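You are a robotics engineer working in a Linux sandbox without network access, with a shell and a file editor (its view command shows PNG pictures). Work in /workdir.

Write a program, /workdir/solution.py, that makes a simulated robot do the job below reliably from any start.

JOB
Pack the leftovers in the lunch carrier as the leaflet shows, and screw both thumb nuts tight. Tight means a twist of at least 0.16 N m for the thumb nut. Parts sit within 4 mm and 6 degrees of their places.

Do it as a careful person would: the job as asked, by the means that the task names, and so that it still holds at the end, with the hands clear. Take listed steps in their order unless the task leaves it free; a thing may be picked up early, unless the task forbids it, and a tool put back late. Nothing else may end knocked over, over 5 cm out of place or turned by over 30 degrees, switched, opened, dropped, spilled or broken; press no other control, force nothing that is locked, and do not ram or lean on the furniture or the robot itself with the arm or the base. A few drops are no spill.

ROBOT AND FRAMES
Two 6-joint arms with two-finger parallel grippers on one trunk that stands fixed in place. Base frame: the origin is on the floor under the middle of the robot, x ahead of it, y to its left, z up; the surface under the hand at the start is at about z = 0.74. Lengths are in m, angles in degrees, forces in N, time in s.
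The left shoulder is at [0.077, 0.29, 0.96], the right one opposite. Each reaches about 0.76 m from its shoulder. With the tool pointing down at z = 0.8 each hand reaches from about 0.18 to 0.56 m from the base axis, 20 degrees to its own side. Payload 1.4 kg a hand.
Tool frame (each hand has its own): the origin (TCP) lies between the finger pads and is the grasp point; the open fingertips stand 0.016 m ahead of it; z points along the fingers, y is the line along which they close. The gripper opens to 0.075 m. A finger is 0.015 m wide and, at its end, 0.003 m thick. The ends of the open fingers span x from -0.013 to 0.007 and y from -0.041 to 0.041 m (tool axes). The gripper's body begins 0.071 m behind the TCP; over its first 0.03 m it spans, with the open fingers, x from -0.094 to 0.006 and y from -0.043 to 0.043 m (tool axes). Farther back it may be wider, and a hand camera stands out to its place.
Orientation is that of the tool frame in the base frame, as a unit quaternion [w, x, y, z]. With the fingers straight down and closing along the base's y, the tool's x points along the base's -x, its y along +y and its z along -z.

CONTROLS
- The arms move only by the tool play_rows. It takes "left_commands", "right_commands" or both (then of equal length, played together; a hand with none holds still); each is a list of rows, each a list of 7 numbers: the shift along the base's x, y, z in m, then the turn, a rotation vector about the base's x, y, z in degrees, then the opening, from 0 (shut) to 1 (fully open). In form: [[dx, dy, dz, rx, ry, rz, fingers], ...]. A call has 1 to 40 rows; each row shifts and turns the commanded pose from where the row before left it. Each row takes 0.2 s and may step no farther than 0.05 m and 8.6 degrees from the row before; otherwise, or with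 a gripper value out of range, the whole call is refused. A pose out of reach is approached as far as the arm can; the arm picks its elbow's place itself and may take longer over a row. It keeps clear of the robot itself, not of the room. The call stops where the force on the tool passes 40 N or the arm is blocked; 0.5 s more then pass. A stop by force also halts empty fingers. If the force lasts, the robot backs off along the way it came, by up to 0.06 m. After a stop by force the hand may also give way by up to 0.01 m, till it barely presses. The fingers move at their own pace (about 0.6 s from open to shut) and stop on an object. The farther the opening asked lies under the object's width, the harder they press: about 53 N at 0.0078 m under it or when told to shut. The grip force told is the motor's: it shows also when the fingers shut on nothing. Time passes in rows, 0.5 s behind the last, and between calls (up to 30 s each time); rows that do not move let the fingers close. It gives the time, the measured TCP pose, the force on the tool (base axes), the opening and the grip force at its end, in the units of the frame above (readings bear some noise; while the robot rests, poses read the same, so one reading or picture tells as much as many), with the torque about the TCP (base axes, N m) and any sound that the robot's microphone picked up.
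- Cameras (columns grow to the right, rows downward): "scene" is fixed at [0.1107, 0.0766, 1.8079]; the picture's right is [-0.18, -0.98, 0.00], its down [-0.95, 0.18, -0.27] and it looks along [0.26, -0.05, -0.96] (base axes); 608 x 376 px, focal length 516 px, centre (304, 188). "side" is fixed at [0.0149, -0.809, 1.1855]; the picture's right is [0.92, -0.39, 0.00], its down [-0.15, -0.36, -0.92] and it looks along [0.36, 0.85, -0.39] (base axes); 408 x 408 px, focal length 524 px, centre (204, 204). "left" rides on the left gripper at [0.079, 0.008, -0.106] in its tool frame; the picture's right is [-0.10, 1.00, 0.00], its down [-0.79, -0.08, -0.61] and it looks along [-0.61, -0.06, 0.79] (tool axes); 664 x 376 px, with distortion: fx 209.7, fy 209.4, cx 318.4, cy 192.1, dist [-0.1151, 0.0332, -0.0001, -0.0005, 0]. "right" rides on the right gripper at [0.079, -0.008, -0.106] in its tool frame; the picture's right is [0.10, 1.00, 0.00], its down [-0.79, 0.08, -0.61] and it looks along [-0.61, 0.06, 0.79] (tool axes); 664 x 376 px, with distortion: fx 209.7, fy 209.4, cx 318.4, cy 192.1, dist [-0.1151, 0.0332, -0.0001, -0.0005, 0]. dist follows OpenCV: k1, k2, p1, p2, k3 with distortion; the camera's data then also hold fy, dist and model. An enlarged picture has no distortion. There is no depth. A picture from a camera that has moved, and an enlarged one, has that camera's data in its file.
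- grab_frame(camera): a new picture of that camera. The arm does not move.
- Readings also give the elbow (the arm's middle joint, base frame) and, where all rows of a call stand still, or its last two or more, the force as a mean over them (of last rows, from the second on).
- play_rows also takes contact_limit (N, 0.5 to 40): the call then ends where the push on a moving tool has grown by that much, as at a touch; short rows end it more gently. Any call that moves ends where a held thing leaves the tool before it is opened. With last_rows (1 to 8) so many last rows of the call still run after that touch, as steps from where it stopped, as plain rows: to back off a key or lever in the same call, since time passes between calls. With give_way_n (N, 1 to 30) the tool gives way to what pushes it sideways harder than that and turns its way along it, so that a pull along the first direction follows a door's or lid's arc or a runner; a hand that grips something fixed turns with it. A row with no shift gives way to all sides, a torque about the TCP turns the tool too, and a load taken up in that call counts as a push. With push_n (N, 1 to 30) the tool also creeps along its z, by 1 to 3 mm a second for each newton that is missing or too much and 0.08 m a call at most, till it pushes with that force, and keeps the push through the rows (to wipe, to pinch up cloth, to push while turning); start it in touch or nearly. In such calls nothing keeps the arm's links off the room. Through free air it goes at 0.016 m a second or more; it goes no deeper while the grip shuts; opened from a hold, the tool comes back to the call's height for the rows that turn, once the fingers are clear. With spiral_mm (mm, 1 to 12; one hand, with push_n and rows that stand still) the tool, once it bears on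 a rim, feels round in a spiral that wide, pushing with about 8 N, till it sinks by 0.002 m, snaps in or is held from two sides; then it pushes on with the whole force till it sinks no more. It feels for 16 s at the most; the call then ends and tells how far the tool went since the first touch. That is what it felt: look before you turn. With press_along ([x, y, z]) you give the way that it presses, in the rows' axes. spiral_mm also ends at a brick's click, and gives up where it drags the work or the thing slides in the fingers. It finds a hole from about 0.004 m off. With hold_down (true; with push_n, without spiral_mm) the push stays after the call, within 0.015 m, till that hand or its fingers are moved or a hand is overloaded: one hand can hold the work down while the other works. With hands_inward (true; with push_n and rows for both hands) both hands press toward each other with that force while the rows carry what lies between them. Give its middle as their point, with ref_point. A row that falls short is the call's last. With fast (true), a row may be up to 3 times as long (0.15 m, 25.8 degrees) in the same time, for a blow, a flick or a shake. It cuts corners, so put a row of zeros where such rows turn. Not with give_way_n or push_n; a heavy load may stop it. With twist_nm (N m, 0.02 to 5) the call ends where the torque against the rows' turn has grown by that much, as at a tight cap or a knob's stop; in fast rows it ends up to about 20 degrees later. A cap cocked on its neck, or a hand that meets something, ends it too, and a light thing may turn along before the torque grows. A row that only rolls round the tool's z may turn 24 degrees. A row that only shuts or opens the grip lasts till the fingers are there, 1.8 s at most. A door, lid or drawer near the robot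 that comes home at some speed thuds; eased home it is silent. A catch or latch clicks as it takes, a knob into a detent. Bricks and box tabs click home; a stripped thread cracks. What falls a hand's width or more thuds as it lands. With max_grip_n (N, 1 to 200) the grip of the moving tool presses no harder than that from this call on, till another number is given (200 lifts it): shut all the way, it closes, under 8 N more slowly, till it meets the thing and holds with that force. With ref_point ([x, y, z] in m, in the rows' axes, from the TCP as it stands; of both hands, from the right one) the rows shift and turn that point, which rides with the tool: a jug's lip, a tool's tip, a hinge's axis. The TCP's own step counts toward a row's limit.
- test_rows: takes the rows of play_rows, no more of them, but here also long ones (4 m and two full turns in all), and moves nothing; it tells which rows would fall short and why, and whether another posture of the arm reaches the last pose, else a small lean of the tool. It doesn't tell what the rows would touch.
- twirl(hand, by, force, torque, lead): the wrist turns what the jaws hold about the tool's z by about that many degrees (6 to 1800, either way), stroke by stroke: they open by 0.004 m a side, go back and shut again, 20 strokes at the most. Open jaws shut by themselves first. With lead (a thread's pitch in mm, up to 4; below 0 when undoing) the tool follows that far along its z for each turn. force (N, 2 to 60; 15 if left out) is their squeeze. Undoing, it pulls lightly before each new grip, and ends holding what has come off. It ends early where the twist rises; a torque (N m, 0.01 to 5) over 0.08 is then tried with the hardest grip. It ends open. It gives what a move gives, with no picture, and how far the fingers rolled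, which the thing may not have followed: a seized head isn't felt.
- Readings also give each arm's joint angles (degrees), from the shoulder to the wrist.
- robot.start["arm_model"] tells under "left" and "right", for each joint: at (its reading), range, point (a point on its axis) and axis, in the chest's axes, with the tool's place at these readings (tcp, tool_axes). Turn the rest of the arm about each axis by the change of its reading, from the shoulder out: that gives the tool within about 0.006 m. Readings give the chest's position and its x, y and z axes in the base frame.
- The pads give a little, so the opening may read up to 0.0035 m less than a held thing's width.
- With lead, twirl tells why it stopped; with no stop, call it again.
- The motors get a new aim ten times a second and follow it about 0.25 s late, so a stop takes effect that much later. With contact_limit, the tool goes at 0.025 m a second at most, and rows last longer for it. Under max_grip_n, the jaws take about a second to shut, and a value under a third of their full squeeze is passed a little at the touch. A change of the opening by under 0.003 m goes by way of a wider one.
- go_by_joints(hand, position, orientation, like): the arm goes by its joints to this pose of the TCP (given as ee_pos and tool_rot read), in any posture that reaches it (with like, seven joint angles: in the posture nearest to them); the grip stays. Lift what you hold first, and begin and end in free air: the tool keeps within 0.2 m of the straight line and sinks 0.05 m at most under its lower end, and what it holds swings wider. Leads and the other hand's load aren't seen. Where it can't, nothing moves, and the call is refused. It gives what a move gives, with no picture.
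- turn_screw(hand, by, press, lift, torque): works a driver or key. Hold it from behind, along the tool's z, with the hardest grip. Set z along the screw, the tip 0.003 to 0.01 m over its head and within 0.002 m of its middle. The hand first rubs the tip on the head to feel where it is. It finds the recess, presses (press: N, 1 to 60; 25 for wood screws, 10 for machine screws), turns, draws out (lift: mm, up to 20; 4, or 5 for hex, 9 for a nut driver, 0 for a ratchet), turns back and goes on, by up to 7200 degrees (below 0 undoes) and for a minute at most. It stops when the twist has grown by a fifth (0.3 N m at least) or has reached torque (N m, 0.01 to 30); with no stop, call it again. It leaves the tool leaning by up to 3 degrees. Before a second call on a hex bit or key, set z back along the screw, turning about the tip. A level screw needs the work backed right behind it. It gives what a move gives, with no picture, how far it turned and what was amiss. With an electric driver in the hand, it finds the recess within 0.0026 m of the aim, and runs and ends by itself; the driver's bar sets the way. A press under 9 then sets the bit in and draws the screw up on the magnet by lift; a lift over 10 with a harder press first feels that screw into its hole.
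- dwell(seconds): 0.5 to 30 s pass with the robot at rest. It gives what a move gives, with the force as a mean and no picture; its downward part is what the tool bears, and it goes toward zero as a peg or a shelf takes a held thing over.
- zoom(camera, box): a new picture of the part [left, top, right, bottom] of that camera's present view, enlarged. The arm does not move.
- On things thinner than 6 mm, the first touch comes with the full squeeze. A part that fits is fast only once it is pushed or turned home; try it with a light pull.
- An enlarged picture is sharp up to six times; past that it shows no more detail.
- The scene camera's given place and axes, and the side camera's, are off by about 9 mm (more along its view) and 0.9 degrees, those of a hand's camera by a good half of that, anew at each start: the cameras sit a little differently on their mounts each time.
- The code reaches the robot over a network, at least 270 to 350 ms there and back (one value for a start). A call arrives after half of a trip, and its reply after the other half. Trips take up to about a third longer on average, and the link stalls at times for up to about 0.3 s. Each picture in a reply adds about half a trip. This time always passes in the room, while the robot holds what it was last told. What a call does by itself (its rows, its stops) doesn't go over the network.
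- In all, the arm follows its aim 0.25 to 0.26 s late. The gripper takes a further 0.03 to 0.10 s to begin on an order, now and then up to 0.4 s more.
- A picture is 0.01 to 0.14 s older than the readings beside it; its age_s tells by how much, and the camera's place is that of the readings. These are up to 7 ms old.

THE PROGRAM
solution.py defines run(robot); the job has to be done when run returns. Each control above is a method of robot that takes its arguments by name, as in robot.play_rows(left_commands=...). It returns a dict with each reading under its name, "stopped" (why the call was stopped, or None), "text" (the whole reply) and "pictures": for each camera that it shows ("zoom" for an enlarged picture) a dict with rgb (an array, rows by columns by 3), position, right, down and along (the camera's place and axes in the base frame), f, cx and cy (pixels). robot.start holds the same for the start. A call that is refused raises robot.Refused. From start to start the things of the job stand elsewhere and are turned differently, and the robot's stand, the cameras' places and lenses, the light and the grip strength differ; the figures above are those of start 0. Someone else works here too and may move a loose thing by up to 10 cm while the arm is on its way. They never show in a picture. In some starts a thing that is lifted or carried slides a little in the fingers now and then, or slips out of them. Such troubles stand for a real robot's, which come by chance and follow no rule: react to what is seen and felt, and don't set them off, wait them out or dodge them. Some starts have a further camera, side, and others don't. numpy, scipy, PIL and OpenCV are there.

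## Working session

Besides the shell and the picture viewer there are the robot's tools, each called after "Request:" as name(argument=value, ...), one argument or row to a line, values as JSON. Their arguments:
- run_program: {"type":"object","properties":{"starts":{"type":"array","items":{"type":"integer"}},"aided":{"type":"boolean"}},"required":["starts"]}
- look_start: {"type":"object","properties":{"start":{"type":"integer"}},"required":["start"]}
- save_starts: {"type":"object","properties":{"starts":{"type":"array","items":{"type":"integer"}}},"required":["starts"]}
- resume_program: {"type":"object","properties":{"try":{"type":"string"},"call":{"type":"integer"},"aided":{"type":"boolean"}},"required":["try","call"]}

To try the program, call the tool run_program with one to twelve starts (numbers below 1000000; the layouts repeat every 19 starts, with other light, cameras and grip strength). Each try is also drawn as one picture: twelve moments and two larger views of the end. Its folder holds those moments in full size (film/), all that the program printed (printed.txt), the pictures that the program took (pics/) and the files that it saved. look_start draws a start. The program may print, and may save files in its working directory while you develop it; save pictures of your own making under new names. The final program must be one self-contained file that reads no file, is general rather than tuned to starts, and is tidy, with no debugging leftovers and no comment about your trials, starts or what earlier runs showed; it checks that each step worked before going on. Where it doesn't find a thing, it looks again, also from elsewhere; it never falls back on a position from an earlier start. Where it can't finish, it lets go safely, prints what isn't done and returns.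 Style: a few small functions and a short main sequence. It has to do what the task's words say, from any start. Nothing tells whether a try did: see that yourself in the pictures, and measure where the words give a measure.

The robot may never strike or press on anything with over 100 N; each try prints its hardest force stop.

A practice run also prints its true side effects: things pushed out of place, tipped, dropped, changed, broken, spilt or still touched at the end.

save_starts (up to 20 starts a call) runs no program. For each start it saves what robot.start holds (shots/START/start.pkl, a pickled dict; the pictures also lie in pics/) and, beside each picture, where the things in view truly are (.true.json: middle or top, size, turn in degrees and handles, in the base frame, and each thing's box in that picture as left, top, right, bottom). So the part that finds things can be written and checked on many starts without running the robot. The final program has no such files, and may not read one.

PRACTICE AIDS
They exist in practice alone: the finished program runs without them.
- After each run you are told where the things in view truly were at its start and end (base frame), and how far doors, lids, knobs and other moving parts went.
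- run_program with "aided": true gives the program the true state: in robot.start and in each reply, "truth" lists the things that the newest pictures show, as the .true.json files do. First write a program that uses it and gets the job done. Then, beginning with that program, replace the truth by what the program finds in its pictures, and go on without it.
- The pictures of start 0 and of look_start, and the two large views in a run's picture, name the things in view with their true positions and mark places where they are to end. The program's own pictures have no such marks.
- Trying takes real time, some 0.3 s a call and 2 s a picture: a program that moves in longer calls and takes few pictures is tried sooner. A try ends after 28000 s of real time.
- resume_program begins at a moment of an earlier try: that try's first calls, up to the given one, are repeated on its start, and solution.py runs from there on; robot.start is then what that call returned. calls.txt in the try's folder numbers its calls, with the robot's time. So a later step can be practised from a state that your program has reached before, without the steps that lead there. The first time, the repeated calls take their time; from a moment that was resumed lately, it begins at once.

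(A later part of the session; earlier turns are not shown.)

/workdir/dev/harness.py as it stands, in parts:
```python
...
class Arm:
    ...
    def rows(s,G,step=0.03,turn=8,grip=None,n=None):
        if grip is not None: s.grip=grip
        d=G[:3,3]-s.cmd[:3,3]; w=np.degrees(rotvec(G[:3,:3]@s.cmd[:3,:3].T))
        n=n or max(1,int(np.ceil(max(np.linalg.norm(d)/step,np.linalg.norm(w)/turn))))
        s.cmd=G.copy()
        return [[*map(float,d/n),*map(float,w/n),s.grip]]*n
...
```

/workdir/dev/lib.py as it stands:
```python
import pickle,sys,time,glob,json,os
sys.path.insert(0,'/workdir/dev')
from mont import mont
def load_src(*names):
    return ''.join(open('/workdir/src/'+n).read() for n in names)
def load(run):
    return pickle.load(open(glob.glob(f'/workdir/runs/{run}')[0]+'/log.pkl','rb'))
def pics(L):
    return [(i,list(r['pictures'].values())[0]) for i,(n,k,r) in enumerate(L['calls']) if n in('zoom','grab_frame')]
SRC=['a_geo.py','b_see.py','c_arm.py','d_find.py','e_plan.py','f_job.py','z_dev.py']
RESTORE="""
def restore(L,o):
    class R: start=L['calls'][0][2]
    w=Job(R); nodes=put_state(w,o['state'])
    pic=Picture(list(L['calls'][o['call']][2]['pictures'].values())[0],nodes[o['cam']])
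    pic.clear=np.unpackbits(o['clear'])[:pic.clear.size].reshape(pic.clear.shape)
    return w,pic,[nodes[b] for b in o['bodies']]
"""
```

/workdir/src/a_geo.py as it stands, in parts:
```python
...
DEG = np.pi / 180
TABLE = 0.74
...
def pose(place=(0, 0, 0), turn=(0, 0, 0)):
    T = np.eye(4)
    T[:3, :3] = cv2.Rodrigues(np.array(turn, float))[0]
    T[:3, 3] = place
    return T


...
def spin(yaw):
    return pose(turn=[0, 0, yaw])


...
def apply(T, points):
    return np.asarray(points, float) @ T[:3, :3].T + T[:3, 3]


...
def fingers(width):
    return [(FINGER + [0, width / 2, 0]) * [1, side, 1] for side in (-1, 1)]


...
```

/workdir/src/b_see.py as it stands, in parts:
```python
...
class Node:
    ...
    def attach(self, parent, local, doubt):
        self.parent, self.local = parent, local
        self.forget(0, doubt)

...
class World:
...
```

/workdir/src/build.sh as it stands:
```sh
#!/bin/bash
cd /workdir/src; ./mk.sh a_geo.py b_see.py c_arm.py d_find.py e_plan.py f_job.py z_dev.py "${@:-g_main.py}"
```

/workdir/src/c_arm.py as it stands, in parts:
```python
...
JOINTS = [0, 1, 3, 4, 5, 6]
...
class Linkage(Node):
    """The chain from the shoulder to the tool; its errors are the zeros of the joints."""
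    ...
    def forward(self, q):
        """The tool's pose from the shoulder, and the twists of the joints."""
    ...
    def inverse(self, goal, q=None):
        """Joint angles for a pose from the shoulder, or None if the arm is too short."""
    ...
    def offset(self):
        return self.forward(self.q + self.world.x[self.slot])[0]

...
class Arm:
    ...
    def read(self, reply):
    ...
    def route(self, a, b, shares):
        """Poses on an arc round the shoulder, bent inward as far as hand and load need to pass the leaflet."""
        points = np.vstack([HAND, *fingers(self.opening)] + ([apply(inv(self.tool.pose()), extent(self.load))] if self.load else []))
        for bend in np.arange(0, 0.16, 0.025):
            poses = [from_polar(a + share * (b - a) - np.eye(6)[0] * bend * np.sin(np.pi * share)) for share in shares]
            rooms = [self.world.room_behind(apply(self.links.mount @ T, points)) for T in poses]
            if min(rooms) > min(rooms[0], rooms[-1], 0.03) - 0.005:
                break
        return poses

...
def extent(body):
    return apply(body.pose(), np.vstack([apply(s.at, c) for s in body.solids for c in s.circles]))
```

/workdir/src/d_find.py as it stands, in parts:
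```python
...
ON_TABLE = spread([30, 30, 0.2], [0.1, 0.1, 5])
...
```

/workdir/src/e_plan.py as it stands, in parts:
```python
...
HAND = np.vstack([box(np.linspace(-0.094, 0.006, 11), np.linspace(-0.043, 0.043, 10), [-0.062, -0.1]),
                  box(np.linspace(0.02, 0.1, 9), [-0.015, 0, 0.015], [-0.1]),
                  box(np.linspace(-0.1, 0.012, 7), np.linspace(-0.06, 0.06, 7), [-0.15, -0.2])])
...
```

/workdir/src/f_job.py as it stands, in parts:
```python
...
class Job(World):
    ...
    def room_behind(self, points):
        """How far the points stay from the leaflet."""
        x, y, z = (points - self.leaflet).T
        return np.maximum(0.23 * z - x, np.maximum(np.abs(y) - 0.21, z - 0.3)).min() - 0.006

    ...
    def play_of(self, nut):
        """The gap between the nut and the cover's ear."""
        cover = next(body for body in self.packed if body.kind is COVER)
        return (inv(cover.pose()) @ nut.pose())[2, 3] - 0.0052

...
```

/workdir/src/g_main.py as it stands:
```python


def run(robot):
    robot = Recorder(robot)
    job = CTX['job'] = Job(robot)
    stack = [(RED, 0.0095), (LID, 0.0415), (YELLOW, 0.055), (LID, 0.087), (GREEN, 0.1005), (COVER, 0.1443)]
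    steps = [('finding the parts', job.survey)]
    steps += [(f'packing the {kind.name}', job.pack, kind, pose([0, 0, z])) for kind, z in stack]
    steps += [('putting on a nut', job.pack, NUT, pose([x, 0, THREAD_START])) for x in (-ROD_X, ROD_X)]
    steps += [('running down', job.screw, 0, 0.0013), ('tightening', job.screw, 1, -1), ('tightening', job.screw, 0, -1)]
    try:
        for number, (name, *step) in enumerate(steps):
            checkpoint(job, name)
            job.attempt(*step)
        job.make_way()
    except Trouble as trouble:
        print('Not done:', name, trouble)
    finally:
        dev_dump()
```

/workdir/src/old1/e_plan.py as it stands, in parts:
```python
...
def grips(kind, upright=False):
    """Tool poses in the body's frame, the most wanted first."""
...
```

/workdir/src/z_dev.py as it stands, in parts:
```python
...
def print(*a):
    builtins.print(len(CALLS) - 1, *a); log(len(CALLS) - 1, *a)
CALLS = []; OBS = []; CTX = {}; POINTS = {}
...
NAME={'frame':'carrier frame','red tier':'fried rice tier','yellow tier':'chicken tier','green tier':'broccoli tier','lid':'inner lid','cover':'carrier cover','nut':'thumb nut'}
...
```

```bash
cd /workdir/src; python3 - <<'E'
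s=open('c_arm.py').read()
s=s.replace("for bend in np.arange(0, 0.16, 0.025):","for bend in np.linspace(0, 0.4, 9) * a[0] * abs(b[1] - a[1]):")
open('c_arm.py','w').write(s)
E
./build.sh; cd ../dev; cat > fake.py <<'E'
# kinematic dry run of the whole program (vision stubbed)
from lib import *
os.chdir('/workdir/tmp'); open('notes.txt','w').close()
exec(load_src(*SRC,'g_main.py'))
s=int(sys.argv[1])
st=pickle.load(open(f'/workdir/shots/{s}/start.pkl','rb'))
t={}
for f in glob.glob(f'/workdir/shots/{s}/pics/*.true.json'):
    d=json.load(open(f)); d=d if isinstance(d,list) else d.get('things',d)
    for x in d: t[(x['name'],tuple(x['centre']))]=x
t=list(t.values())
class Fake:
    class Refused(Exception): pass
    def __init__(s):
        s.start=st; s.r={k:v for k,v in st.items() if k not in('pictures','truth')}; s.L={h:Linkage(World(),st,h) for h in('left','right')}
        s.T={h:s.L[h].mount@s.L[h].forward(s.L[h].q)[0] for h in s.L}; s.room=1; s.rows=0; s.pics=0; s.gap={}
    def play_rows(s,left_commands=None,right_commands=None,**k):
        h='left' if left_commands else 'right'; rows=left_commands or right_commands; assert len(rows)<=40; w=CTX['job']; arm=w.arms[h=='right']
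        for r in rows:
            assert norm(r[:3])<=.05 and norm(r[3:6])<=8.6 and 0<=r[6]<=1, r
            T=s.T[h].copy(); T[:3,:3]=pose(turn=np.array(r[3:6])*DEG)[:3,:3]@T[:3,:3]; T[:3,3]+=r[:3]; s.T[h]=T
            pts=apply(T,np.vstack([HAND,*fingers(r[6]*.075)]+([apply(arm.load.offset(),apply(inv(arm.load.pose()),extent(arm.load)))] if arm.load else [])))
            s.room=min(s.room,w.room_behind(pts))
        L=s.L[h]; L.q=L.inverse(inv(L.mount)@T,L.q); q=np.zeros(7); q[JOINTS]=L.q/DEG
        wd=rows[-1][6]*.075
        if wd==0: wd=min(w.bodies,key=lambda b:min(norm((b.pose()@spin(a)@b.kind.grips[0]-T)[:3,3]) for a in(0,np.pi))).kind.width
        s.rows+=len(rows)
        s.r=dict(s.r,**{h+'_ee_pos':T[:3,3],h+'_tool_rot':np.roll(Rotation.from_matrix(T[:3,:3]).as_quat(),1),h+'_joint angles':q,h+'_width':wd},stopped=None,time_s=s.r['time_s']+.2*len(rows)+.9)
        if 'twist_nm' in k:
            n=min(w.packed[-2:],key=lambda b:norm((b.pose()-T)[:3,3]))
            if w.play_of(n)<0: s.r['stopped']='torque grew'
        return s.r
    def zoom(s,camera,box): s.pics+=1; return dict(pictures=dict(zoom=st['pictures'][camera]))
    def grab_frame(s,camera): s.pics+=1; return dict(pictures={camera:st['pictures'][camera]})
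def locate(w,pictures,bodies):
    for b in bodies:
        x=next((x for x in t if x['name']==NAME[b.kind.name]),None)
        if x: t.remove(x); b.attach(None,pose([*x['centre'][:2],TABLE],[0,0,x['yaw']*DEG]),ON_TABLE)
    return []
World.fit=lambda *a,**k:.7
dev_dump=lambda:0
r=Fake(); run(r); builtins.print(s,'time %d'%r.r['time_s'],'rows',r.rows,'calls',len(CALLS),'pics',r.pics,'leaflet room %.3f'%r.room)
E
time python3 fake.py 3 2>&1 | tail -20 | cut -c1-200; grep -v "^[0-9]* \(fwd\|back\|c\)" ../tmp/notes.txt | head -40 | cut -c1-150
```

```text
3 time 1228 rows 4424 calls 488 pics 105 leaflet room 0.002
## 0 finding the parts
## 20 packing the red tier
shift lid right [ 0.386 -0.242] 10
 26   56s at grip   err   0.0  -0.0  -0.0 r  0.0 -0.0  0.0 est 0.7400 t 0.0 w 40.0
 29   60s lifted    err  -0.0  -0.0  -0.0 r -0.0 -0.0  0.0 est 0.7716 t 0.3 w 16.4
 37   76s released  err   0.0   0.0   0.0 r  0.0  0.0 -0.0 est 0.7400 t 0.0 w 40.0
shift frame left [0.438 0.   ] 20
 45  100s at grip   err   0.0   0.0  -0.0 r -0.0 -0.0 -0.0 est 0.7400 t 0.0 w 45.0
 48  104s lifted    err   0.0   0.0  -0.0 r -0.0 -0.0 -0.0 est 0.8129 t 7.8 w 5.6
 58  132s released  err   0.0   0.0   0.0 r  0.0  0.0  0.0 est 0.7400 t 0.0 w 45.0
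pack red tier left [-0.004 -0.047  0.044] 20
 67  155s at grip   err   0.3  -0.1   0.1 r  0.0  0.1 -0.0 est 0.7400 t 0.0 w 22.0
 70  159s lifted    err   0.3   0.1   0.3 r  0.0 -0.1  0.0 est 0.7822 t 2.5 w 4.0
 76  175s align     err   0.4   0.6   1.1 r  0.2 -0.1 -0.0 est 0.9191 t 0.2 w 4.0
 78  179s align     err   0.1   0.2   0.3 r  0.1 -0.0 -0.0 est 0.8813 t 0.1 w 4.0
 80  183s lower     err   0.0   0.0   0.1 r  0.0 -0.0 -0.0 est 0.8601 t 0.0 w 4.0
 82  189s lower     err  -0.1  -0.1  -0.1 r -0.0  0.0 -0.0 est 0.8049 t 0.0 w 4.0
 84  194s lower     err  -0.2  -0.3  -0.2 r -0.0  0.0 -0.0 est 0.7543 t 0.0 w 4.0
 88  201s released  err   0.0   0.0   0.0 r  0.0  0.0  0.0 est 0.7495 t 0.0 w 22.0
## 88 packing the lid
pack lid right [ 0.004 -0.     0.02 ] 20
 96  227s at grip   err   0.0   0.1   0.0 r -0.0  0.0  0.0 est 0.7400 t 0.0 w 40.0
 99  231s lifted    err  -0.0   0.1   0.0 r  0.0  0.0  0.0 est 0.7710 t 0.3 w 16.4
103  241s align     err  -0.9  -0.5   2.1 r -0.2  0.3 -0.0 est 0.9201 t 0.4 w 16.4
105  245s align     err  -0.3  -0.2   0.6 r -0.1  0.1 -0.0 est 0.8011 t 0.1 w 4.0
107  249s lower     err  -0.1  -0.1  -3.8 r -0.0  0.0 -0.0 est 0.7777 t 0.0 w 16.4
111  256s released  err   0.0   0.0   0.0 r  0.0  0.0  0.0 est 0.7815 t 0.0 w 40.0
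## 111 packing the yellow tier
pack yellow tier left [-0.004 -0.047  0.044] 20
120  285s at grip   err   0.1  -0.3   0.2 r  0.1 -0.0 -0.0 est 0.7400 t 0.0 w 22.0
123  289s lifted    err  -0.0   0.4   0.3 r  0.1  0.0 -0.0 est 0.7808 t 2.2 w 4.0
129  304s align     err   0.4   0.6   1.1 r  0.2 -0.1 -0.0 est 0.9191 t 0.2 w 4.0
131  308s align     err   0.1   0.2   0.3 r  0.1 -0.0 -0.0 est 0.8813 t 0.1 w 4.0
133  312s lower     err   0.0   0.0   0.1 r  0.0 -0.0 -0.0 est 0.8601 t 0.0 w 4.0
135  318s lower     err  -0.1  -0.1  -0.1 r -0.0  0.0 -0.0 est 0.8049 t 0.0 w 4.0
137  321s lower     err  -0.1  -0.1  -0.1 r -0.0  0.0 -0.0 est 0.7999 t 0.0 w 4.0
141  328s released  err   0.0   0.0   0.0 r  0.0  0.0  0.0 est 0.7950 t 0.0 w 22.0
## 141 packing the lid
pack lid right [-0.003  0.002  0.02 ] 20
149  354s at grip   err   0.1   0.2   0.1 r -0.0  0.0  0.0 est 0.7400 t 0.0 w 40.0
real	0m31.327s
user	0m29.599s
sys	0m0.266s
```

Request:
run_program(
  starts=[0,3,4,9,12,13,14,2],
  aided=true,
)

```text
start 0: the program ran to its end; ended at 878 s after 326 calls; force stops 0; side effects: none; picture: runs/015_start0/film.png
truly, at the start (base frame, m): carrier frame middle [0.464, -0.01, 0.821], turned -90.0 degrees; fried rice tier middle [0.415, 0.344, 0.762], turned -118.0 degrees; chicken tier middle [0.481, 0.159, 0.762], turned -85.0 degrees; broccoli tier middle [0.354, 0.155, 0.762], turned -96.0 degrees; inner lid middle [0.329, -0.133, 0.747], turned -153.0 degrees; inner lid middle [0.435, -0.341, 0.747], turned -47.0 degrees; carrier cover middle [0.468, -0.17, 0.762], turned -93.0 degrees; thumb nut middle [0.315, 0.007, 0.748], turned -41.0 degrees; thumb nut middle [0.372, 0.045, 0.748], turned -174.0 degrees; carrier leaflet middle [0.613, -0.014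, 0.888], turned -89.0 degrees
truly, at the end (base frame, m): carrier frame middle [0.464, -0.01, 0.821], turned -90.0 degrees; fried rice tier middle [0.465, -0.01, 0.772], turned 90.0 degrees; chicken tier middle [0.463, -0.01, 0.817], turned -90.0 degrees; broccoli tier middle [0.465, -0.01, 0.863], turned -90.0 degrees; inner lid middle [0.465, -0.01, 0.788], turned -137.0 degrees; inner lid middle [0.463, -0.01, 0.834], turned -31.0 degrees; carrier cover middle [0.463, -0.01, 0.906], turned -90.0 degrees; thumb nut middle [0.315, 0.007, 0.748], turned -41.0 degrees; thumb nut middle [0.464, 0.05, 0.903], turned 48.0 degrees; short log middle [0.404, -0.63, 0.754], turned -3.0 degrees; window log middle [0.334, -0.76, 0.754], turned -92.0 degrees; door log middle [0.394, -0.76, 0.754], turned -87.0 degrees; window log middle [0.459, -0.76, 0.754], turned -88.0 degrees
276 Trouble: the fingers missed the nut
292 Trouble: the fingers missed the nut
308 Trouble: the fingers missed the nut
323 Trouble: the fingers missed the nut
326 Not done: putting on a nut the fingers missed the nut

start 3: the program ran to its end; ended at 1686 s after 566 calls; force stops 0; side effects: none; picture: runs/015_start3/film.png
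truly, at the start (base frame, m): carrier frame middle [0.514, 0.09, 0.821], turned -90.0 degrees; fried rice tier middle [0.518, 0.449, 0.762], turned -19.0 degrees; chicken tier middle [0.527, 0.288, 0.762], turned -89.0 degrees; broccoli tier middle [0.395, 0.252, 0.762], turned -96.0 degrees; inner lid middle [0.386, -0.035, 0.747], turned -93.0 degrees; inner lid middle [0.497, -0.272, 0.747], turned 105.0 degrees; carrier cover middle [0.532, -0.088, 0.762], turned -86.0 degrees; thumb nut middle [0.393, 0.406, 0.748], turned -94.0 degrees; thumb nut middle [0.405, -0.162, 0.748], turned -19.0 degrees; carrier leaflet middle [0.658, 0.09, 0.888], turned -90.0 degrees
truly, at the end (base frame, m): carrier frame middle [0.43, 0.002, 0.821], turned -94.0 degrees; fried rice tier middle [0.431, 0.002, 0.772], turned -94.0 degrees; chicken tier middle [0.43, 0.002, 0.817], turned -94.0 degrees; broccoli tier middle [0.43, 0.003, 0.862], turned -94.0 degrees; inner lid middle [0.431, 0.002, 0.788], turned -84.0 degrees; inner lid middle [0.43, 0.001, 0.834], turned 116.0 degrees; carrier cover middle [0.43, 0.002, 0.906], turned -94.0 degrees; thumb nut middle [0.435, 0.062, 0.897], turned 65.0 degrees; thumb nut middle [0.426, -0.058, 0.897], turned 110.0 degrees; window log middle [0.384, -0.66, 0.754], turned -92.0 degrees; short log middle [0.454, -0.53, 0.754], turned -3.0 degrees; door log middle [0.444, -0.66, 0.754], turned -87.0 degrees; window log middle [0.509, -0.66, 0.754], turned -88.0 degrees
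30 Trouble: the right arm was stopped: stopped in row 6 (right hand): the held thing left the tool; the commanded pose is now the measured one
115 Trouble: the right arm was stopped: stopped in row 1 (right hand): the held thing left the tool; the commanded pose is now the measured one
142 Trouble: the lid is not where it was

start 4: the program ran to its end; ended at 536 s after 222 calls; force stops 1, the hardest at 40 N; side effects: none; picture: runs/015_start4/film.png
truly, at the start (base frame, m): carrier frame middle [0.464, -0.01, 0.821], turned -90.0 degrees; fried rice tier middle [0.412, 0.354, 0.762], turned 163.0 degrees; chicken tier middle [0.48, 0.165, 0.762], turned -86.0 degrees; broccoli tier middle [0.355, 0.191, 0.762], turned -98.0 degrees; inner lid middle [0.34, -0.152, 0.747], turned -98.0 degrees; inner lid middle [0.407, -0.342, 0.747], turned -76.0 degrees; carrier cover middle [0.475, -0.182, 0.762], turned -86.0 degrees; thumb nut middle [0.379, -0.027, 0.748], turned 7.0 degrees; thumb nut middle [0.313, 0.032, 0.748], turned -45.0 degrees; carrier leaflet middle [0.616, -0.021, 0.888], turned -90.0 degrees
truly, at the end (base frame, m): carrier frame middle [0.463, -0.01, 0.821], turned -89.0 degrees; fried rice tier middle [0.464, -0.009, 0.772], turned 91.0 degrees; chicken tier middle [0.518, 0.044, 0.79], turned -75.0 degrees; broccoli tier middle [0.355, 0.191, 0.762], turned -98.0 degrees; inner lid middle [0.463, -0.009, 0.788], turned -77.0 degrees; inner lid middle [0.407, -0.342, 0.747], turned -76.0 degrees; carrier cover middle [0.475, -0.182, 0.762], turned -86.0 degrees; thumb nut middle [0.379, -0.027, 0.748], turned 7.0 degrees; thumb nut middle [0.313, 0.032, 0.748], turned -45.0 degrees; short log middle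 [0.404, -0.63, 0.754], turned -3.0 degrees; window log middle [0.334, -0.76, 0.754], turned -92.0 degrees; door log middle [0.394, -0.76, 0.754], turned -87.0 degrees; window log middle [0.459, -0.76, 0.754], turned -88.0 degrees
108 Trouble: the left arm does not reach
139 Trouble: the yellow tier is not where it was
179 Trouble: the yellow tier is not where it was
219 Trouble: the yellow tier is not where it was
222 Not done: packing the yellow tier the yellow tier is not where it was

start 9: the program ran to its end; ended at 1646 s after 567 calls; force stops 0; side effects: none; picture: runs/015_start9/film.png
truly, at the start (base frame, m): carrier frame middle [0.521, -0.01, 0.821], turned -87.0 degrees; fried rice tier middle [0.5, 0.369, 0.762], turned 180.0 degrees; chicken tier middle [0.529, 0.175, 0.762], turned -85.0 degrees; broccoli tier middle [0.389, 0.162, 0.762], turned -99.0 degrees; inner lid middle [0.377, -0.135, 0.747], turned 92.0 degrees; inner lid middle [0.444, -0.397, 0.747], turned -49.0 degrees; carrier cover middle [0.532, -0.221, 0.762], turned -89.0 degrees; thumb nut middle [0.382, 0.058, 0.748], turned 176.0 degrees; thumb nut middle [0.418, -0.018, 0.748], turned 60.0 degrees; carrier leaflet middle [0.663, -0.039, 0.888], turned -89.0 degrees
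truly, at the end (base frame, m): carrier frame middle [0.46, -0.006, 0.821], turned -95.0 degrees; fried rice tier middle [0.46, -0.006, 0.772], turned 85.0 degrees; chicken tier middle [0.46, -0.006, 0.817], turned -95.0 degrees; broccoli tier middle [0.459, -0.006, 0.862], turned -95.0 degrees; inner lid middle [0.46, -0.007, 0.788], turned 132.0 degrees; inner lid middle [0.46, -0.006, 0.834], turned -39.0 degrees; carrier cover middle [0.459, -0.007, 0.906], turned -95.0 degrees; thumb nut middle [0.465, 0.054, 0.897], turned -23.0 degrees; thumb nut middle [0.455, -0.066, 0.897], turned 54.0 degrees; short log middle [0.454, -0.63, 0.754], turned -3.0 degrees; window log middle [0.384, -0.76, 0.754], turned -92.0 degrees; door log middle [0.444, -0.76, 0.754], turned -87.0 degrees
61 Trouble: the red tier is not where it was
292 Trouble: the right arm was stopped: stopped in row 6 (right hand): the held thing left the tool; the commanded pose is now the measured one

start 12: the program ran to its end; ended at 1062 s after 405 calls; force stops 0; side effects: none; picture: runs/015_start12/film.png
truly, at the start (base frame, m): carrier frame middle [0.464, 0.09, 0.821], turned -90.0 degrees; fried rice tier middle [0.478, 0.448, 0.762], turned 72.0 degrees; chicken tier middle [0.482, 0.265, 0.762], turned -88.0 degrees; broccoli tier middle [0.351, 0.277, 0.762], turned -98.0 degrees; inner lid middle [0.344, -0.087, 0.747], turned -88.0 degrees; inner lid middle [0.372, -0.285, 0.747], turned 105.0 degrees; carrier cover middle [0.472, -0.071, 0.762], turned -90.0 degrees; thumb nut middle [0.302, 0.166, 0.748], turned -65.0 degrees; thumb nut middle [0.604, -0.183, 0.748], turned 156.0 degrees; carrier leaflet middle [0.61, 0.086, 0.888], turned -90.0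 degrees
truly, at the end (base frame, m): carrier frame middle [0.449, 0.042, 0.821], turned -136.0 degrees; fried rice tier middle [0.45, 0.042, 0.772], turned -136.0 degrees; chicken tier middle [0.449, 0.041, 0.817], turned -136.0 degrees; broccoli tier middle [0.45, 0.042, 0.863], turned 44.0 degrees; inner lid middle [0.449, 0.041, 0.788], turned -89.0 degrees; inner lid middle [0.449, 0.041, 0.834], turned 165.0 degrees; carrier cover middle [0.45, 0.042, 0.906], turned -136.0 degrees; thumb nut middle [0.405, 0.001, 0.903], turned -94.0 degrees; thumb nut middle [0.55, -0.154, 0.748], turned 128.0 degrees; window log middle [0.334, -0.66, 0.754], turned -92.0 degrees; short log middle [0.404, -0.53, 0.754], turned -3.0 degrees; door log middle [0.394, -0.66, 0.754], turned -87.0 degrees; window log middle [0.459, -0.66, 0.754], turned -88.0 degrees
149 Trouble: the lid is not where it was
293 Trouble: the nut is not where it was
325 Trouble: the nut is not where it was
358 Trouble: the nut is not where it was
394 Trouble: the nut is not where it was
405 Not done: putting on a nut the nut is not where it was

start 13: the program ran to its end; ended at 686 s after 256 calls; force stops 0; side effects: none; picture: runs/015_start13/film.png
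truly, at the start (base frame, m): carrier frame middle [0.474, 0.007, 0.821], turned -94.0 degrees; fried rice tier middle [0.56, 0.343, 0.762], turned 75.0 degrees; chicken tier middle [0.49, 0.175, 0.762], turned 90.0 degrees; broccoli tier middle [0.337, 0.193, 0.762], turned -105.0 degrees; inner lid middle [0.331, -0.209, 0.747], turned 107.0 degrees; inner lid middle [0.396, -0.355, 0.747], turned -153.0 degrees; carrier cover middle [0.462, -0.182, 0.762], turned -84.0 degrees; thumb nut middle [0.328, 0.072, 0.748], turned 132.0 degrees; thumb nut middle [0.315, -0.015, 0.748], turned 101.0 degrees; carrier leaflet middle [0.608, -0.01, 0.888], turned -90.0 degrees
truly, at the end (base frame, m): carrier frame middle [0.474, 0.007, 0.821], turned -94.0 degrees; fried rice tier middle [0.475, 0.007, 0.772], turned 86.0 degrees; chicken tier middle [0.474, 0.007, 0.817], turned 86.0 degrees; broccoli tier middle [0.475, 0.008, 0.863], turned -94.0 degrees; inner lid middle [0.475, 0.006, 0.788], turned 13.0 degrees; inner lid middle [0.474, 0.007, 0.834], turned -97.0 degrees; carrier cover middle [0.473, 0.007, 0.906], turned -94.0 degrees; thumb nut middle [0.328, 0.072, 0.748], turned 132.0 degrees; thumb nut middle [0.315, -0.015, 0.748], turned 101.0 degrees; short log middle [0.404, -0.63, 0.754], turned -3.0 degrees; window log middle [0.334, -0.76, 0.754], turned -92.0 degrees; door log middle [0.394, -0.76, 0.754], turned -87.0 degrees; window log middle [0.459, -0.76, 0.754], turned -88.0 degrees
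23 Trouble: the red tier is not where it was
202 Trouble: the fingers missed the nut
217 Trouble: the fingers missed the nut
235 Trouble: the fingers missed the nut
253 Trouble: the fingers missed the nut
256 Not done: putting on a nut the fingers missed the nut

start 14: the program ran to its end; ended at 1330 s after 445 calls; force stops 0; side effects: none; picture: runs/015_start14/film.png
truly, at the start (base frame, m): carrier frame middle [0.464, -0.01, 0.821], turned -90.0 degrees; fried rice tier middle [0.414, 0.397, 0.762], turned -20.0 degrees; chicken tier middle [0.482, 0.173, 0.762], turned -93.0 degrees; broccoli tier middle [0.341, 0.164, 0.762], turned -94.0 degrees; inner lid middle [0.339, -0.158, 0.747], turned -89.0 degrees; inner lid middle [0.363, -0.28, 0.747], turned -91.0 degrees; carrier cover middle [0.479, -0.187, 0.762], turned -89.0 degrees; thumb nut middle [0.349, -0.013, 0.748], turned 38.0 degrees; thumb nut middle [0.426, 0.281, 0.748], turned 5.0 degrees; carrier leaflet middle [0.608, -0.01, 0.888], turned -90.0 degrees
truly, at the end (base frame, m): carrier frame middle [0.464, -0.01, 0.821], turned -91.0 degrees; fried rice tier middle [0.464, -0.01, 0.772], turned -91.0 degrees; chicken tier middle [0.464, -0.011, 0.817], turned -91.0 degrees; broccoli tier middle [0.464, -0.01, 0.862], turned -91.0 degrees; inner lid middle [0.464, -0.01, 0.788], turned -75.0 degrees; inner lid middle [0.464, -0.011, 0.834], turned -32.0 degrees; carrier cover middle [0.464, -0.011, 0.906], turned -91.0 degrees; thumb nut middle [0.463, -0.07, 0.897], turned 62.0 degrees; thumb nut middle [0.465, 0.05, 0.897], turned -173.0 degrees; short log middle [0.404, -0.63, 0.754], turned -3.0 degrees; window log middle [0.334, -0.76, 0.754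], turned -92.0 degrees; door log middle [0.394, -0.76, 0.754], turned -87.0 degrees; window log middle [0.459, -0.76, 0.754], turned -88.0 degrees
23 Trouble: the red tier is not where it was

start 2: the program ran to its end; ended at 962 s after 366 calls; force stops 0; side effects: none; picture: runs/015_start2/film.png
truly, at the start (base frame, m): carrier frame middle [0.47, 0.037, 0.821], turned -89.0 degrees; fried rice tier middle [0.472, 0.434, 0.762], turned -82.0 degrees; chicken tier middle [0.532, 0.215, 0.762], turned -88.0 degrees; broccoli tier middle [0.389, 0.2, 0.762], turned -95.0 degrees; inner lid middle [0.392, -0.122, 0.747], turned 82.0 degrees; inner lid middle [0.387, -0.33, 0.747], turned -57.0 degrees; carrier cover middle [0.515, -0.128, 0.762], turned -94.0 degrees; thumb nut middle [0.562, 0.353, 0.748], turned 74.0 degrees; thumb nut middle [0.377, 0.361, 0.748], turned 114.0 degrees; carrier leaflet middle [0.664, 0.06, 0.888], turned -89.0 degrees
truly, at the end (base frame, m): carrier frame middle [0.457, 0.042, 0.821], turned -100.0 degrees; fried rice tier middle [0.458, 0.042, 0.772], turned 80.0 degrees; chicken tier middle [0.458, 0.042, 0.817], turned -100.0 degrees; broccoli tier middle [0.457, 0.042, 0.863], turned -100.0 degrees; inner lid middle [0.458, 0.041, 0.788], turned 117.0 degrees; inner lid middle [0.458, 0.042, 0.834], turned -7.0 degrees; carrier cover middle [0.457, 0.041, 0.906], turned -101.0 degrees; thumb nut middle [0.468, 0.101, 0.903], turned 22.0 degrees; thumb nut middle [0.387, 0.359, 0.748], turned 114.0 degrees; window log middle [0.384, -0.71, 0.754], turned -92.0 degrees; short log middle [0.454, -0.58, 0.754], turned -3.0 degrees; door log middle [0.444, -0.71, 0.754], turned -87.0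 degrees
248 Trouble: the nut is not where it was
280 Trouble: the nut is not where it was
320 Trouble: the nut is not where it was
355 Trouble: the nut is not where it was
366 Not done: putting on a nut the nut is not where it was
```

```bash
cd /workdir/runs; grep -n "" 015_start3/notes.txt | sed -n '/putting on a nut/,$p' | cut -d: -f2- | cut -c1-125 | awk 'NR<28 || /c *[0-9]|hard|STOP|play|##|screw/' | head -150
```

```text
## 304 putting on a nut
pack nut right [-0.004  0.001  0.02 ] 20
310  842s at grip   err   0.9  -0.4   0.8 r  0.1  0.1 -0.2 m 85 86 | z 0.740 t 0 xy [ -25 -165] y -19 est 0.7400 t 0.0 w 38.2
313  845s lifted    err   1.0  -0.2   0.7 r  0.3 -0.4 -0.1 m 90 | z 0.762 t 1 xy [ -29 -167] y -19 est 0.7619 t 0.5 w 24.5
317  856s align     err   1.3   1.8  -1.5 r  0.5  0.8  0.1 m 81 74 | z 0.918 t 1 xy [ -4 -59] y 68 est 0.9172 t 1.1 w 24.5
319  860s align     err  -0.0  -0.1  -1.2 r  0.4  0.5  0.2 m 85 72 | z 0.918 t 1 xy [ -2 -61] y 68 est 0.9175 t 0.8 w 24.5
321  864s align     err  -1.2   0.0  -0.6 r  0.2  0.3 -0.3 m 86 67 | z 0.911 t 1 xy [ -2 -62] y 68 est 0.9101 t 0.4 w 24.5
323  868s lower     err   1.1   0.3  -1.7 r  0.7  0.3  0.4 m 84 69 | z 0.895 t 0 xy [ -3 -60] y 67 est 0.8940 t 0.8 w 24.7
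327  876s released  err  -0.1   0.2  -1.6 r  0.0  0.8 -0.2 m 85 71 | z 0.895 t 0 xy [ -3 -60] y 66 est 0.8941 t 0.9 w 37.9
## 327 putting on a nut
pack nut left [-0.004  0.001  0.02 ] 20
336  906s at grip   err  -1.5   0.3   1.0 r  0.0 -0.0  0.4 m 84 84 | z 0.740 t 0 xy [-37 404] y -94 est 0.7400 t 0.0 w 38.1
339  909s lifted    err  -1.4   0.2   0.8 r  0.1  1.0  0.4 m 86 | z 0.762 t 1 xy [-40 403] y -94 est 0.7632 t 1.7 w 24.3
344  922s align     err  -3.0   0.1   0.7 r -0.3 -0.1  0.4 m 87 70 | z 0.920 t 1 xy [ 2 63] y -158 est 0.9192 t 0.4 w 24.3
346  926s align     err  -1.2  -0.0  -0.8 r -0.1  0.1  0.0 m 87 71 | z 0.918 t 1 xy [ 3 61] y -158 est 0.9178 t 0.2 w 24.3
348  930s align     err  -0.6   0.3  -0.3 r -0.2  0.1 -0.2 m 87 69 | z 0.911 t 1 xy [ 4 60] y -158 est 0.9103 t 0.3 w 24.3
350  935s lower     err   0.3   0.1  -2.0 r  0.0  0.4  0.1 m 83 70 | z 0.895 t 0 xy [ 4 60] y -157 est 0.8936 t 0.4 w 24.3
354  942s released  err  -0.3   0.2  -1.3 r  0.6 -0.2 -0.1 m 84 69 | z 0.895 t 0 xy [ 4 60] y -156 est 0.8943 t 0.6 w 38.4
## 354 running down
screw right 30
362  971s at grip   err  -0.7   0.9   0.2 r  0.0 -0.1 -0.2 m 70 81 69 | z 0.895 t 0 xy [ -3 -60] y 66 est 0.8946 t 0.1 w 37.9
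363  971s play 5.8  m 83 69 | z 0.895 t 0 xy [ -3 -60] y 66 est 0.8945 t 0.1 w 37.9
364 fwd  -0.4  1.9  0.8 hd 12.0 w 23.6 Tz 0.15 | 0.895 -12 fr [0.43, 0.002] -93 cov 0 
365 back  1.3 -0.5  1.0 hd 101.8 w 37.6 Tz -0.07 | 0.895 -12 fr [0.43, 0.002] -93 cov 0 
366 fwd  -0.8  1.8  0.3 hd 11.8 w 23.8 Tz 0.11 | 0.895 -101 fr [0.43, 0.002] -93 cov 0 
367 back  0.5  0.2  0.6 hd 101.5 w 37.8 Tz -0.08 | 0.895 -101 fr [0.43, 0.002] -93 cov 0 
368 fwd  -0.2  2.2  0.1 hd 11.6 w 23.6 Tz 0.11 | 0.894 169 fr [0.43, 0.002] -93 cov 0 
372 1015s play 4.8  m 81 69 | z 0.894 t 0 xy [ -3 -60] y 79 est 0.8936 t 0.2 w 37.6
381 1059s play 3.9  m 79 70 | z 0.893 t 0 xy [ -3 -60] y 80 est 0.8926 t 0.2 w 37.7
390 1102s play 2.8  m 78 70 | z 0.892 t 0 xy [ -3 -60] y 80 est 0.8914 t 0.2 w 38.0
399 1146s play 1.8  m 80 71 | z 0.891 t 0 xy [ -3 -60] y 79 est 0.8904 t 0.3 w 37.4
## 407 tightening
screw left 30
416 1209s play 5.1  m 81 67 | z 0.895 t 0 xy [ 4 60] y -156 est 0.8942 t 0.1 w 38.4
425 1251s play 4.1  m 82 67 | z 0.894 t 0 xy [ 4 60] y -163 est 0.8933 t 0.1 w 38.4
434 1294s play 3.1  m 82 67 | z 0.893 t 0 xy [ 4 60] y -175 est 0.8923 t 0.1 w 37.9
443 1337s play 2.1  m 81 66 | z 0.892 t 0 xy [ 4 60] y -177 est 0.8913 t 0.2 w 37.8
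452 1379s play 1.0  m 77 65 | z 0.891 t 0 xy [ 4 60] y -178 est 0.8903 t 0.2 w 37.5
461 1423s play 0.1  m 76 67 | z 0.890 t 0 xy [ 4 60] y -178 est 0.8894 t 0.2 w 37.3
470 1466s play -0.6 m 83 65 | z 0.889 t 0 xy [ 4 60] y -177 est 0.8887 t 0.2 w 37.7
471 fwd   0.7  4.4 -1.5 hd -96.2 w 23.6 Tz -0.08 | 0.889 107 fr [0.43, 0.002] -94 cov 1 STOP
476 hard -0.4  1.6 -0.2 hd -18.5 w 24.6 Tz 0.04 | 0.889 107 fr [0.43, 0.002] -94 cov 1 
477 c 1.5  0.1  2.3  0.4 hd -19.7 w 24.6 Tz 0.14 | 0.889 106 fr [0.43, 0.002] -94 cov 1 
478 c 3.0  0.2  2.2  0.3 hd -20.9 w 24.6 Tz 0.18 | 0.889 105 fr [0.43, 0.002] -94 cov 1 
479 c 4.5  0.5  2.4  0.3 hd -22.6 w 24.6 Tz 0.18 | 0.889 103 fr [0.43, 0.002] -94 cov 1 
480 c 6.0  0.4  2.5  0.3 hd -23.8 w 24.6 Tz 0.23 | 0.889 102 fr [0.43, 0.002] -94 cov 1 
481 c 7.5  0.5  2.4  0.4 hd -25.3 w 24.6 Tz 0.19 | 0.889 100 fr [0.43, 0.002] -94 cov 1 
482 c 9.0  0.4  2.3  0.3 hd -27.0 w 24.5 Tz 0.16 | 0.889 99 fr [0.43, 0.002] -94 cov 1 
483 c10.5  0.3  2.3  0.1 hd -27.9 w 24.5 Tz 0.24 | 0.889 98 fr [0.43, 0.002] -94 cov 1 
484 c12.0  0.2  2.2  0.0 hd -29.6 w 24.5 Tz 0.20 | 0.889 96 fr [0.43, 0.002] -94 cov 1 
485 c13.5  0.4  2.1  0.0 hd -31.2 w 24.5 Tz 0.25 | 0.889 95 fr [0.43, 0.002] -94 cov 1 
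486 c15.0  0.1  2.3 -0.2 hd -32.6 w 24.5 Tz 0.25 | 0.889 93 fr [0.43, 0.002] -94 cov 1 
487 c16.5  0.1  2.4 -0.6 hd -34.2 w 24.5 Tz 0.20 | 0.889 92 fr [0.43, 0.002] -94 cov 1 
488 c18.0  0.2  2.5 -0.6 hd -35.5 w 24.5 Tz 0.18 | 0.889 90 fr [0.43, 0.002] -94 cov 1 
489 c19.5  0.5  2.3  0.2 hd -37.0 w 24.5 Tz 0.26 | 0.889 89 fr [0.43, 0.002] -94 cov 1 
490 c21.0  0.5  2.3 -0.2 hd -38.6 w 24.5 Tz 0.26 | 0.889 87 fr [0.43, 0.002] -94 cov 1 
491 c22.5  0.3  2.3 -0.2 hd -40.1 w 24.5 Tz 0.23 | 0.889 86 fr [0.43, 0.002] -94 cov 1 
492 c24.0  0.5  2.5 -0.1 hd -41.3 w 24.5 Tz 0.19 | 0.889 84 fr [0.43, 0.002] -94 cov 1 
493 c25.5  0.6  2.5 -0.0 hd -42.9 w 24.5 Tz 0.20 | 0.889 83 fr [0.43, 0.002] -94 cov 1 
494 c27.0  0.5  2.7 -0.4 hd -44.3 w 24.5 Tz 0.21 | 0.889 81 fr [0.43, 0.002] -94 cov 1 
495 c28.5  0.7  2.6 -0.3 hd -45.8 w 24.5 Tz 0.20 | 0.889 80 fr [0.43, 0.002] -94 cov 1 
496 c30.0  0.6  2.7 -0.4 hd -47.5 w 24.5 Tz 0.19 | 0.889 78 fr [0.43, 0.002] -94 cov 1 
497 c31.5  0.6  2.8 -0.5 hd -49.0 w 24.5 Tz 0.22 | 0.889 77 fr [0.43, 0.002] -94 cov 1 
498 c33.0  0.6  2.8 -0.4 hd -50.7 w 24.5 Tz 0.20 | 0.889 75 fr [0.43, 0.002] -94 cov 1 
499 c34.5  0.7  2.7 -0.4 hd -51.8 w 24.5 Tz 0.21 | 0.889 74 fr [0.43, 0.002] -94 cov 1 
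500 c36.0  0.8  2.7 -0.4 hd -53.4 w 24.5 Tz 0.20 | 0.889 72 fr [0.43, 0.002] -94 cov 1 
501 c37.5  0.7  2.8 -0.5 hd -55.1 w 24.5 Tz 0.24 | 0.889 71 fr [0.43, 0.002] -94 cov 1 
502 c39.0  0.9  2.8 -0.2 hd -56.1 w 24.6 Tz 0.26 | 0.889 70 fr [0.43, 0.002] -94 cov 1 
503 c40.5  0.8  3.0 -0.4 hd -57.9 w 24.6 Tz 0.25 | 0.889 68 fr [0.43, 0.002] -94 cov 1 
504 c42.0  1.0  3.2 -0.4 hd -59.4 w 24.6 Tz 0.29 | 0.889 66 fr [0.43, 0.002] -94 cov 1 
505 c43.5  0.8  3.4 -0.7 hd -61.1 w 24.5 Tz 0.32 | 0.889 65 fr [0.43, 0.002] -94 cov 1 
## 507 tightening
screw right 30
517 1566s play 0.5  m 78 70 | z 0.890 t 0 xy [ -4 -60] y 169 est 0.8895 t 0.4 w 37.7
526 1611s play -0.1 m 79 71 | z 0.889 t 0 xy [ -4 -60] y 170 est 0.8888 t 0.4 w 37.6
527 fwd   0.2  2.6  0.7 hd 81.8 w 23.7 Tz -0.04 | 0.889 150 fr [0.43, 0.002] -94 cov 0 STOP
533 hard  0.2  0.4  1.9 hd 101.2 w 24.8 Tz 0.00 | 0.889 150 fr [0.43, 0.002] -94 cov 0 
534 c 1.5 -0.1  1.1  2.3 hd 99.4 w 24.8 Tz 0.09 | 0.889 148 fr [0.43, 0.002] -94 cov 0 
535 c 3.0 -0.4  1.3  1.8 hd 98.5 w 24.8 Tz 0.11 | 0.889 148 fr [0.43, 0.002] -94 cov 0 
536 c 4.5 -0.2  1.1  1.8 hd 97.2 w 24.8 Tz 0.14 | 0.889 146 fr [0.43, 0.002] -94 cov 0 
537 c 6.0 -0.3  1.3  1.7 hd 95.8 w 24.8 Tz 0.12 | 0.889 145 fr [0.43, 0.002] -94 cov 0 
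538 c 7.5 -0.4  1.2  1.7 hd 94.0 w 24.8 Tz 0.07 | 0.889 143 fr [0.43, 0.002] -94 cov 0 
539 c 9.0 -0.2  1.2  1.9 hd 92.1 w 24.8 Tz 0.20 | 0.889 141 fr [0.43, 0.002] -94 cov 0 
540 c10.5 -0.5  1.5  1.6 hd 90.5 w 24.8 Tz 0.14 | 0.889 140 fr [0.43, 0.002] -94 cov 0 
541 c12.0 -0.3  1.0  2.2 hd 89.1 w 24.8 Tz 0.18 | 0.889 138 fr [0.43, 0.002] -94 cov 0 
542 c13.5 -0.3  1.5  2.0 hd 87.6 w 24.7 Tz 0.23 | 0.889 137 fr [0.43, 0.002] -94 cov 0 
543 c15.0 -0.4  1.6  2.3 hd 86.1 w 24.7 Tz 0.19 | 0.889 136 fr [0.43, 0.002] -94 cov 0 
544 c16.5 -0.3  1.3  2.1 hd 84.4 w 24.7 Tz 0.19 | 0.889 134 fr [0.43, 0.002] -94 cov 0 
545 c18.0 -0.3  1.5  2.0 hd 83.4 w 24.7 Tz 0.10 | 0.889 133 fr [0.43, 0.002] -94 cov 0 
546 c19.5 -0.4  1.2  2.0 hd 82.1 w 24.7 Tz 0.18 | 0.889 132 fr [0.43, 0.002] -94 cov 0 
547 c21.0 -0.4  1.6  2.1 hd 80.3 w 24.7 Tz 0.09 | 0.889 130 fr [0.43, 0.002] -94 cov 0 
548 c22.5 -0.6  1.2  1.7 hd 78.5 w 24.7 Tz 0.16 | 0.889 129 fr [0.43, 0.002] -94 cov 0 
549 c24.0 -0.7  1.5  1.9 hd 77.5 w 24.7 Tz 0.16 | 0.889 128 fr [0.43, 0.002] -94 cov 0 
550 c25.5 -0.5  1.4  1.9 hd 75.9 w 24.7 Tz 0.14 | 0.889 126 fr [0.43, 0.002] -94 cov 0 
551 c27.0 -0.5  1.5  2.0 hd 74.5 w 24.7 Tz 0.19 | 0.889 125 fr [0.43, 0.002] -94 cov 0 
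552 c28.5 -0.7  1.7  1.8 hd 72.7 w 24.7 Tz 0.14 | 0.889 123 fr [0.43, 0.002] -94 cov 0 
553 c30.0 -0.6  1.6  1.8 hd 71.3 w 24.7 Tz 0.13 | 0.889 122 fr [0.43, 0.002] -94 cov 0 
554 c31.5 -0.4  1.3  1.6 hd 69.8 w 24.7 Tz 0.17 | 0.889 120 fr [0.43, 0.002] -94 cov 0 
555 c33.0 -0.3  1.5  1.9 hd 68.9 w 24.7 Tz 0.07 | 0.889 120 fr [0.43, 0.002] -94 cov 0 
556 c34.5 -0.6  1.3  1.9 hd 66.7 w 24.7 Tz 0.17 | 0.889 118 fr [0.43, 0.002] -94 cov 0 
557 c36.0 -0.6  1.5  2.0 hd 65.3 w 24.7 Tz 0.11 | 0.889 116 fr [0.43, 0.002] -94 cov 0 
558 c37.5 -0.8  1.5  1.6 hd 64.0 w 24.7 Tz 0.21 | 0.889 115 fr [0.43, 0.002] -94 cov 0 
559 c39.0 -0.8  1.2  1.6 hd 62.5 w 24.7 Tz 0.18 | 0.889 114 fr [0.43, 0.002] -94 cov 0 
560 c40.5 -0.9  1.4  1.6 hd 61.1 w 24.7 Tz 0.13 | 0.889 112 fr [0.43, 0.002] -94 cov 0 
561 c42.0 -0.7  1.5  1.7 hd 59.6 w 24.7 Tz 0.08 | 0.889 111 fr [0.43, 0.002] -94 cov 0 
562 c43.5 -0.5  1.5  1.8 hd 58.1 w 24.7 Tz 0.09 | 0.889 110 fr [0.43, 0.002] -94 cov 0 
```

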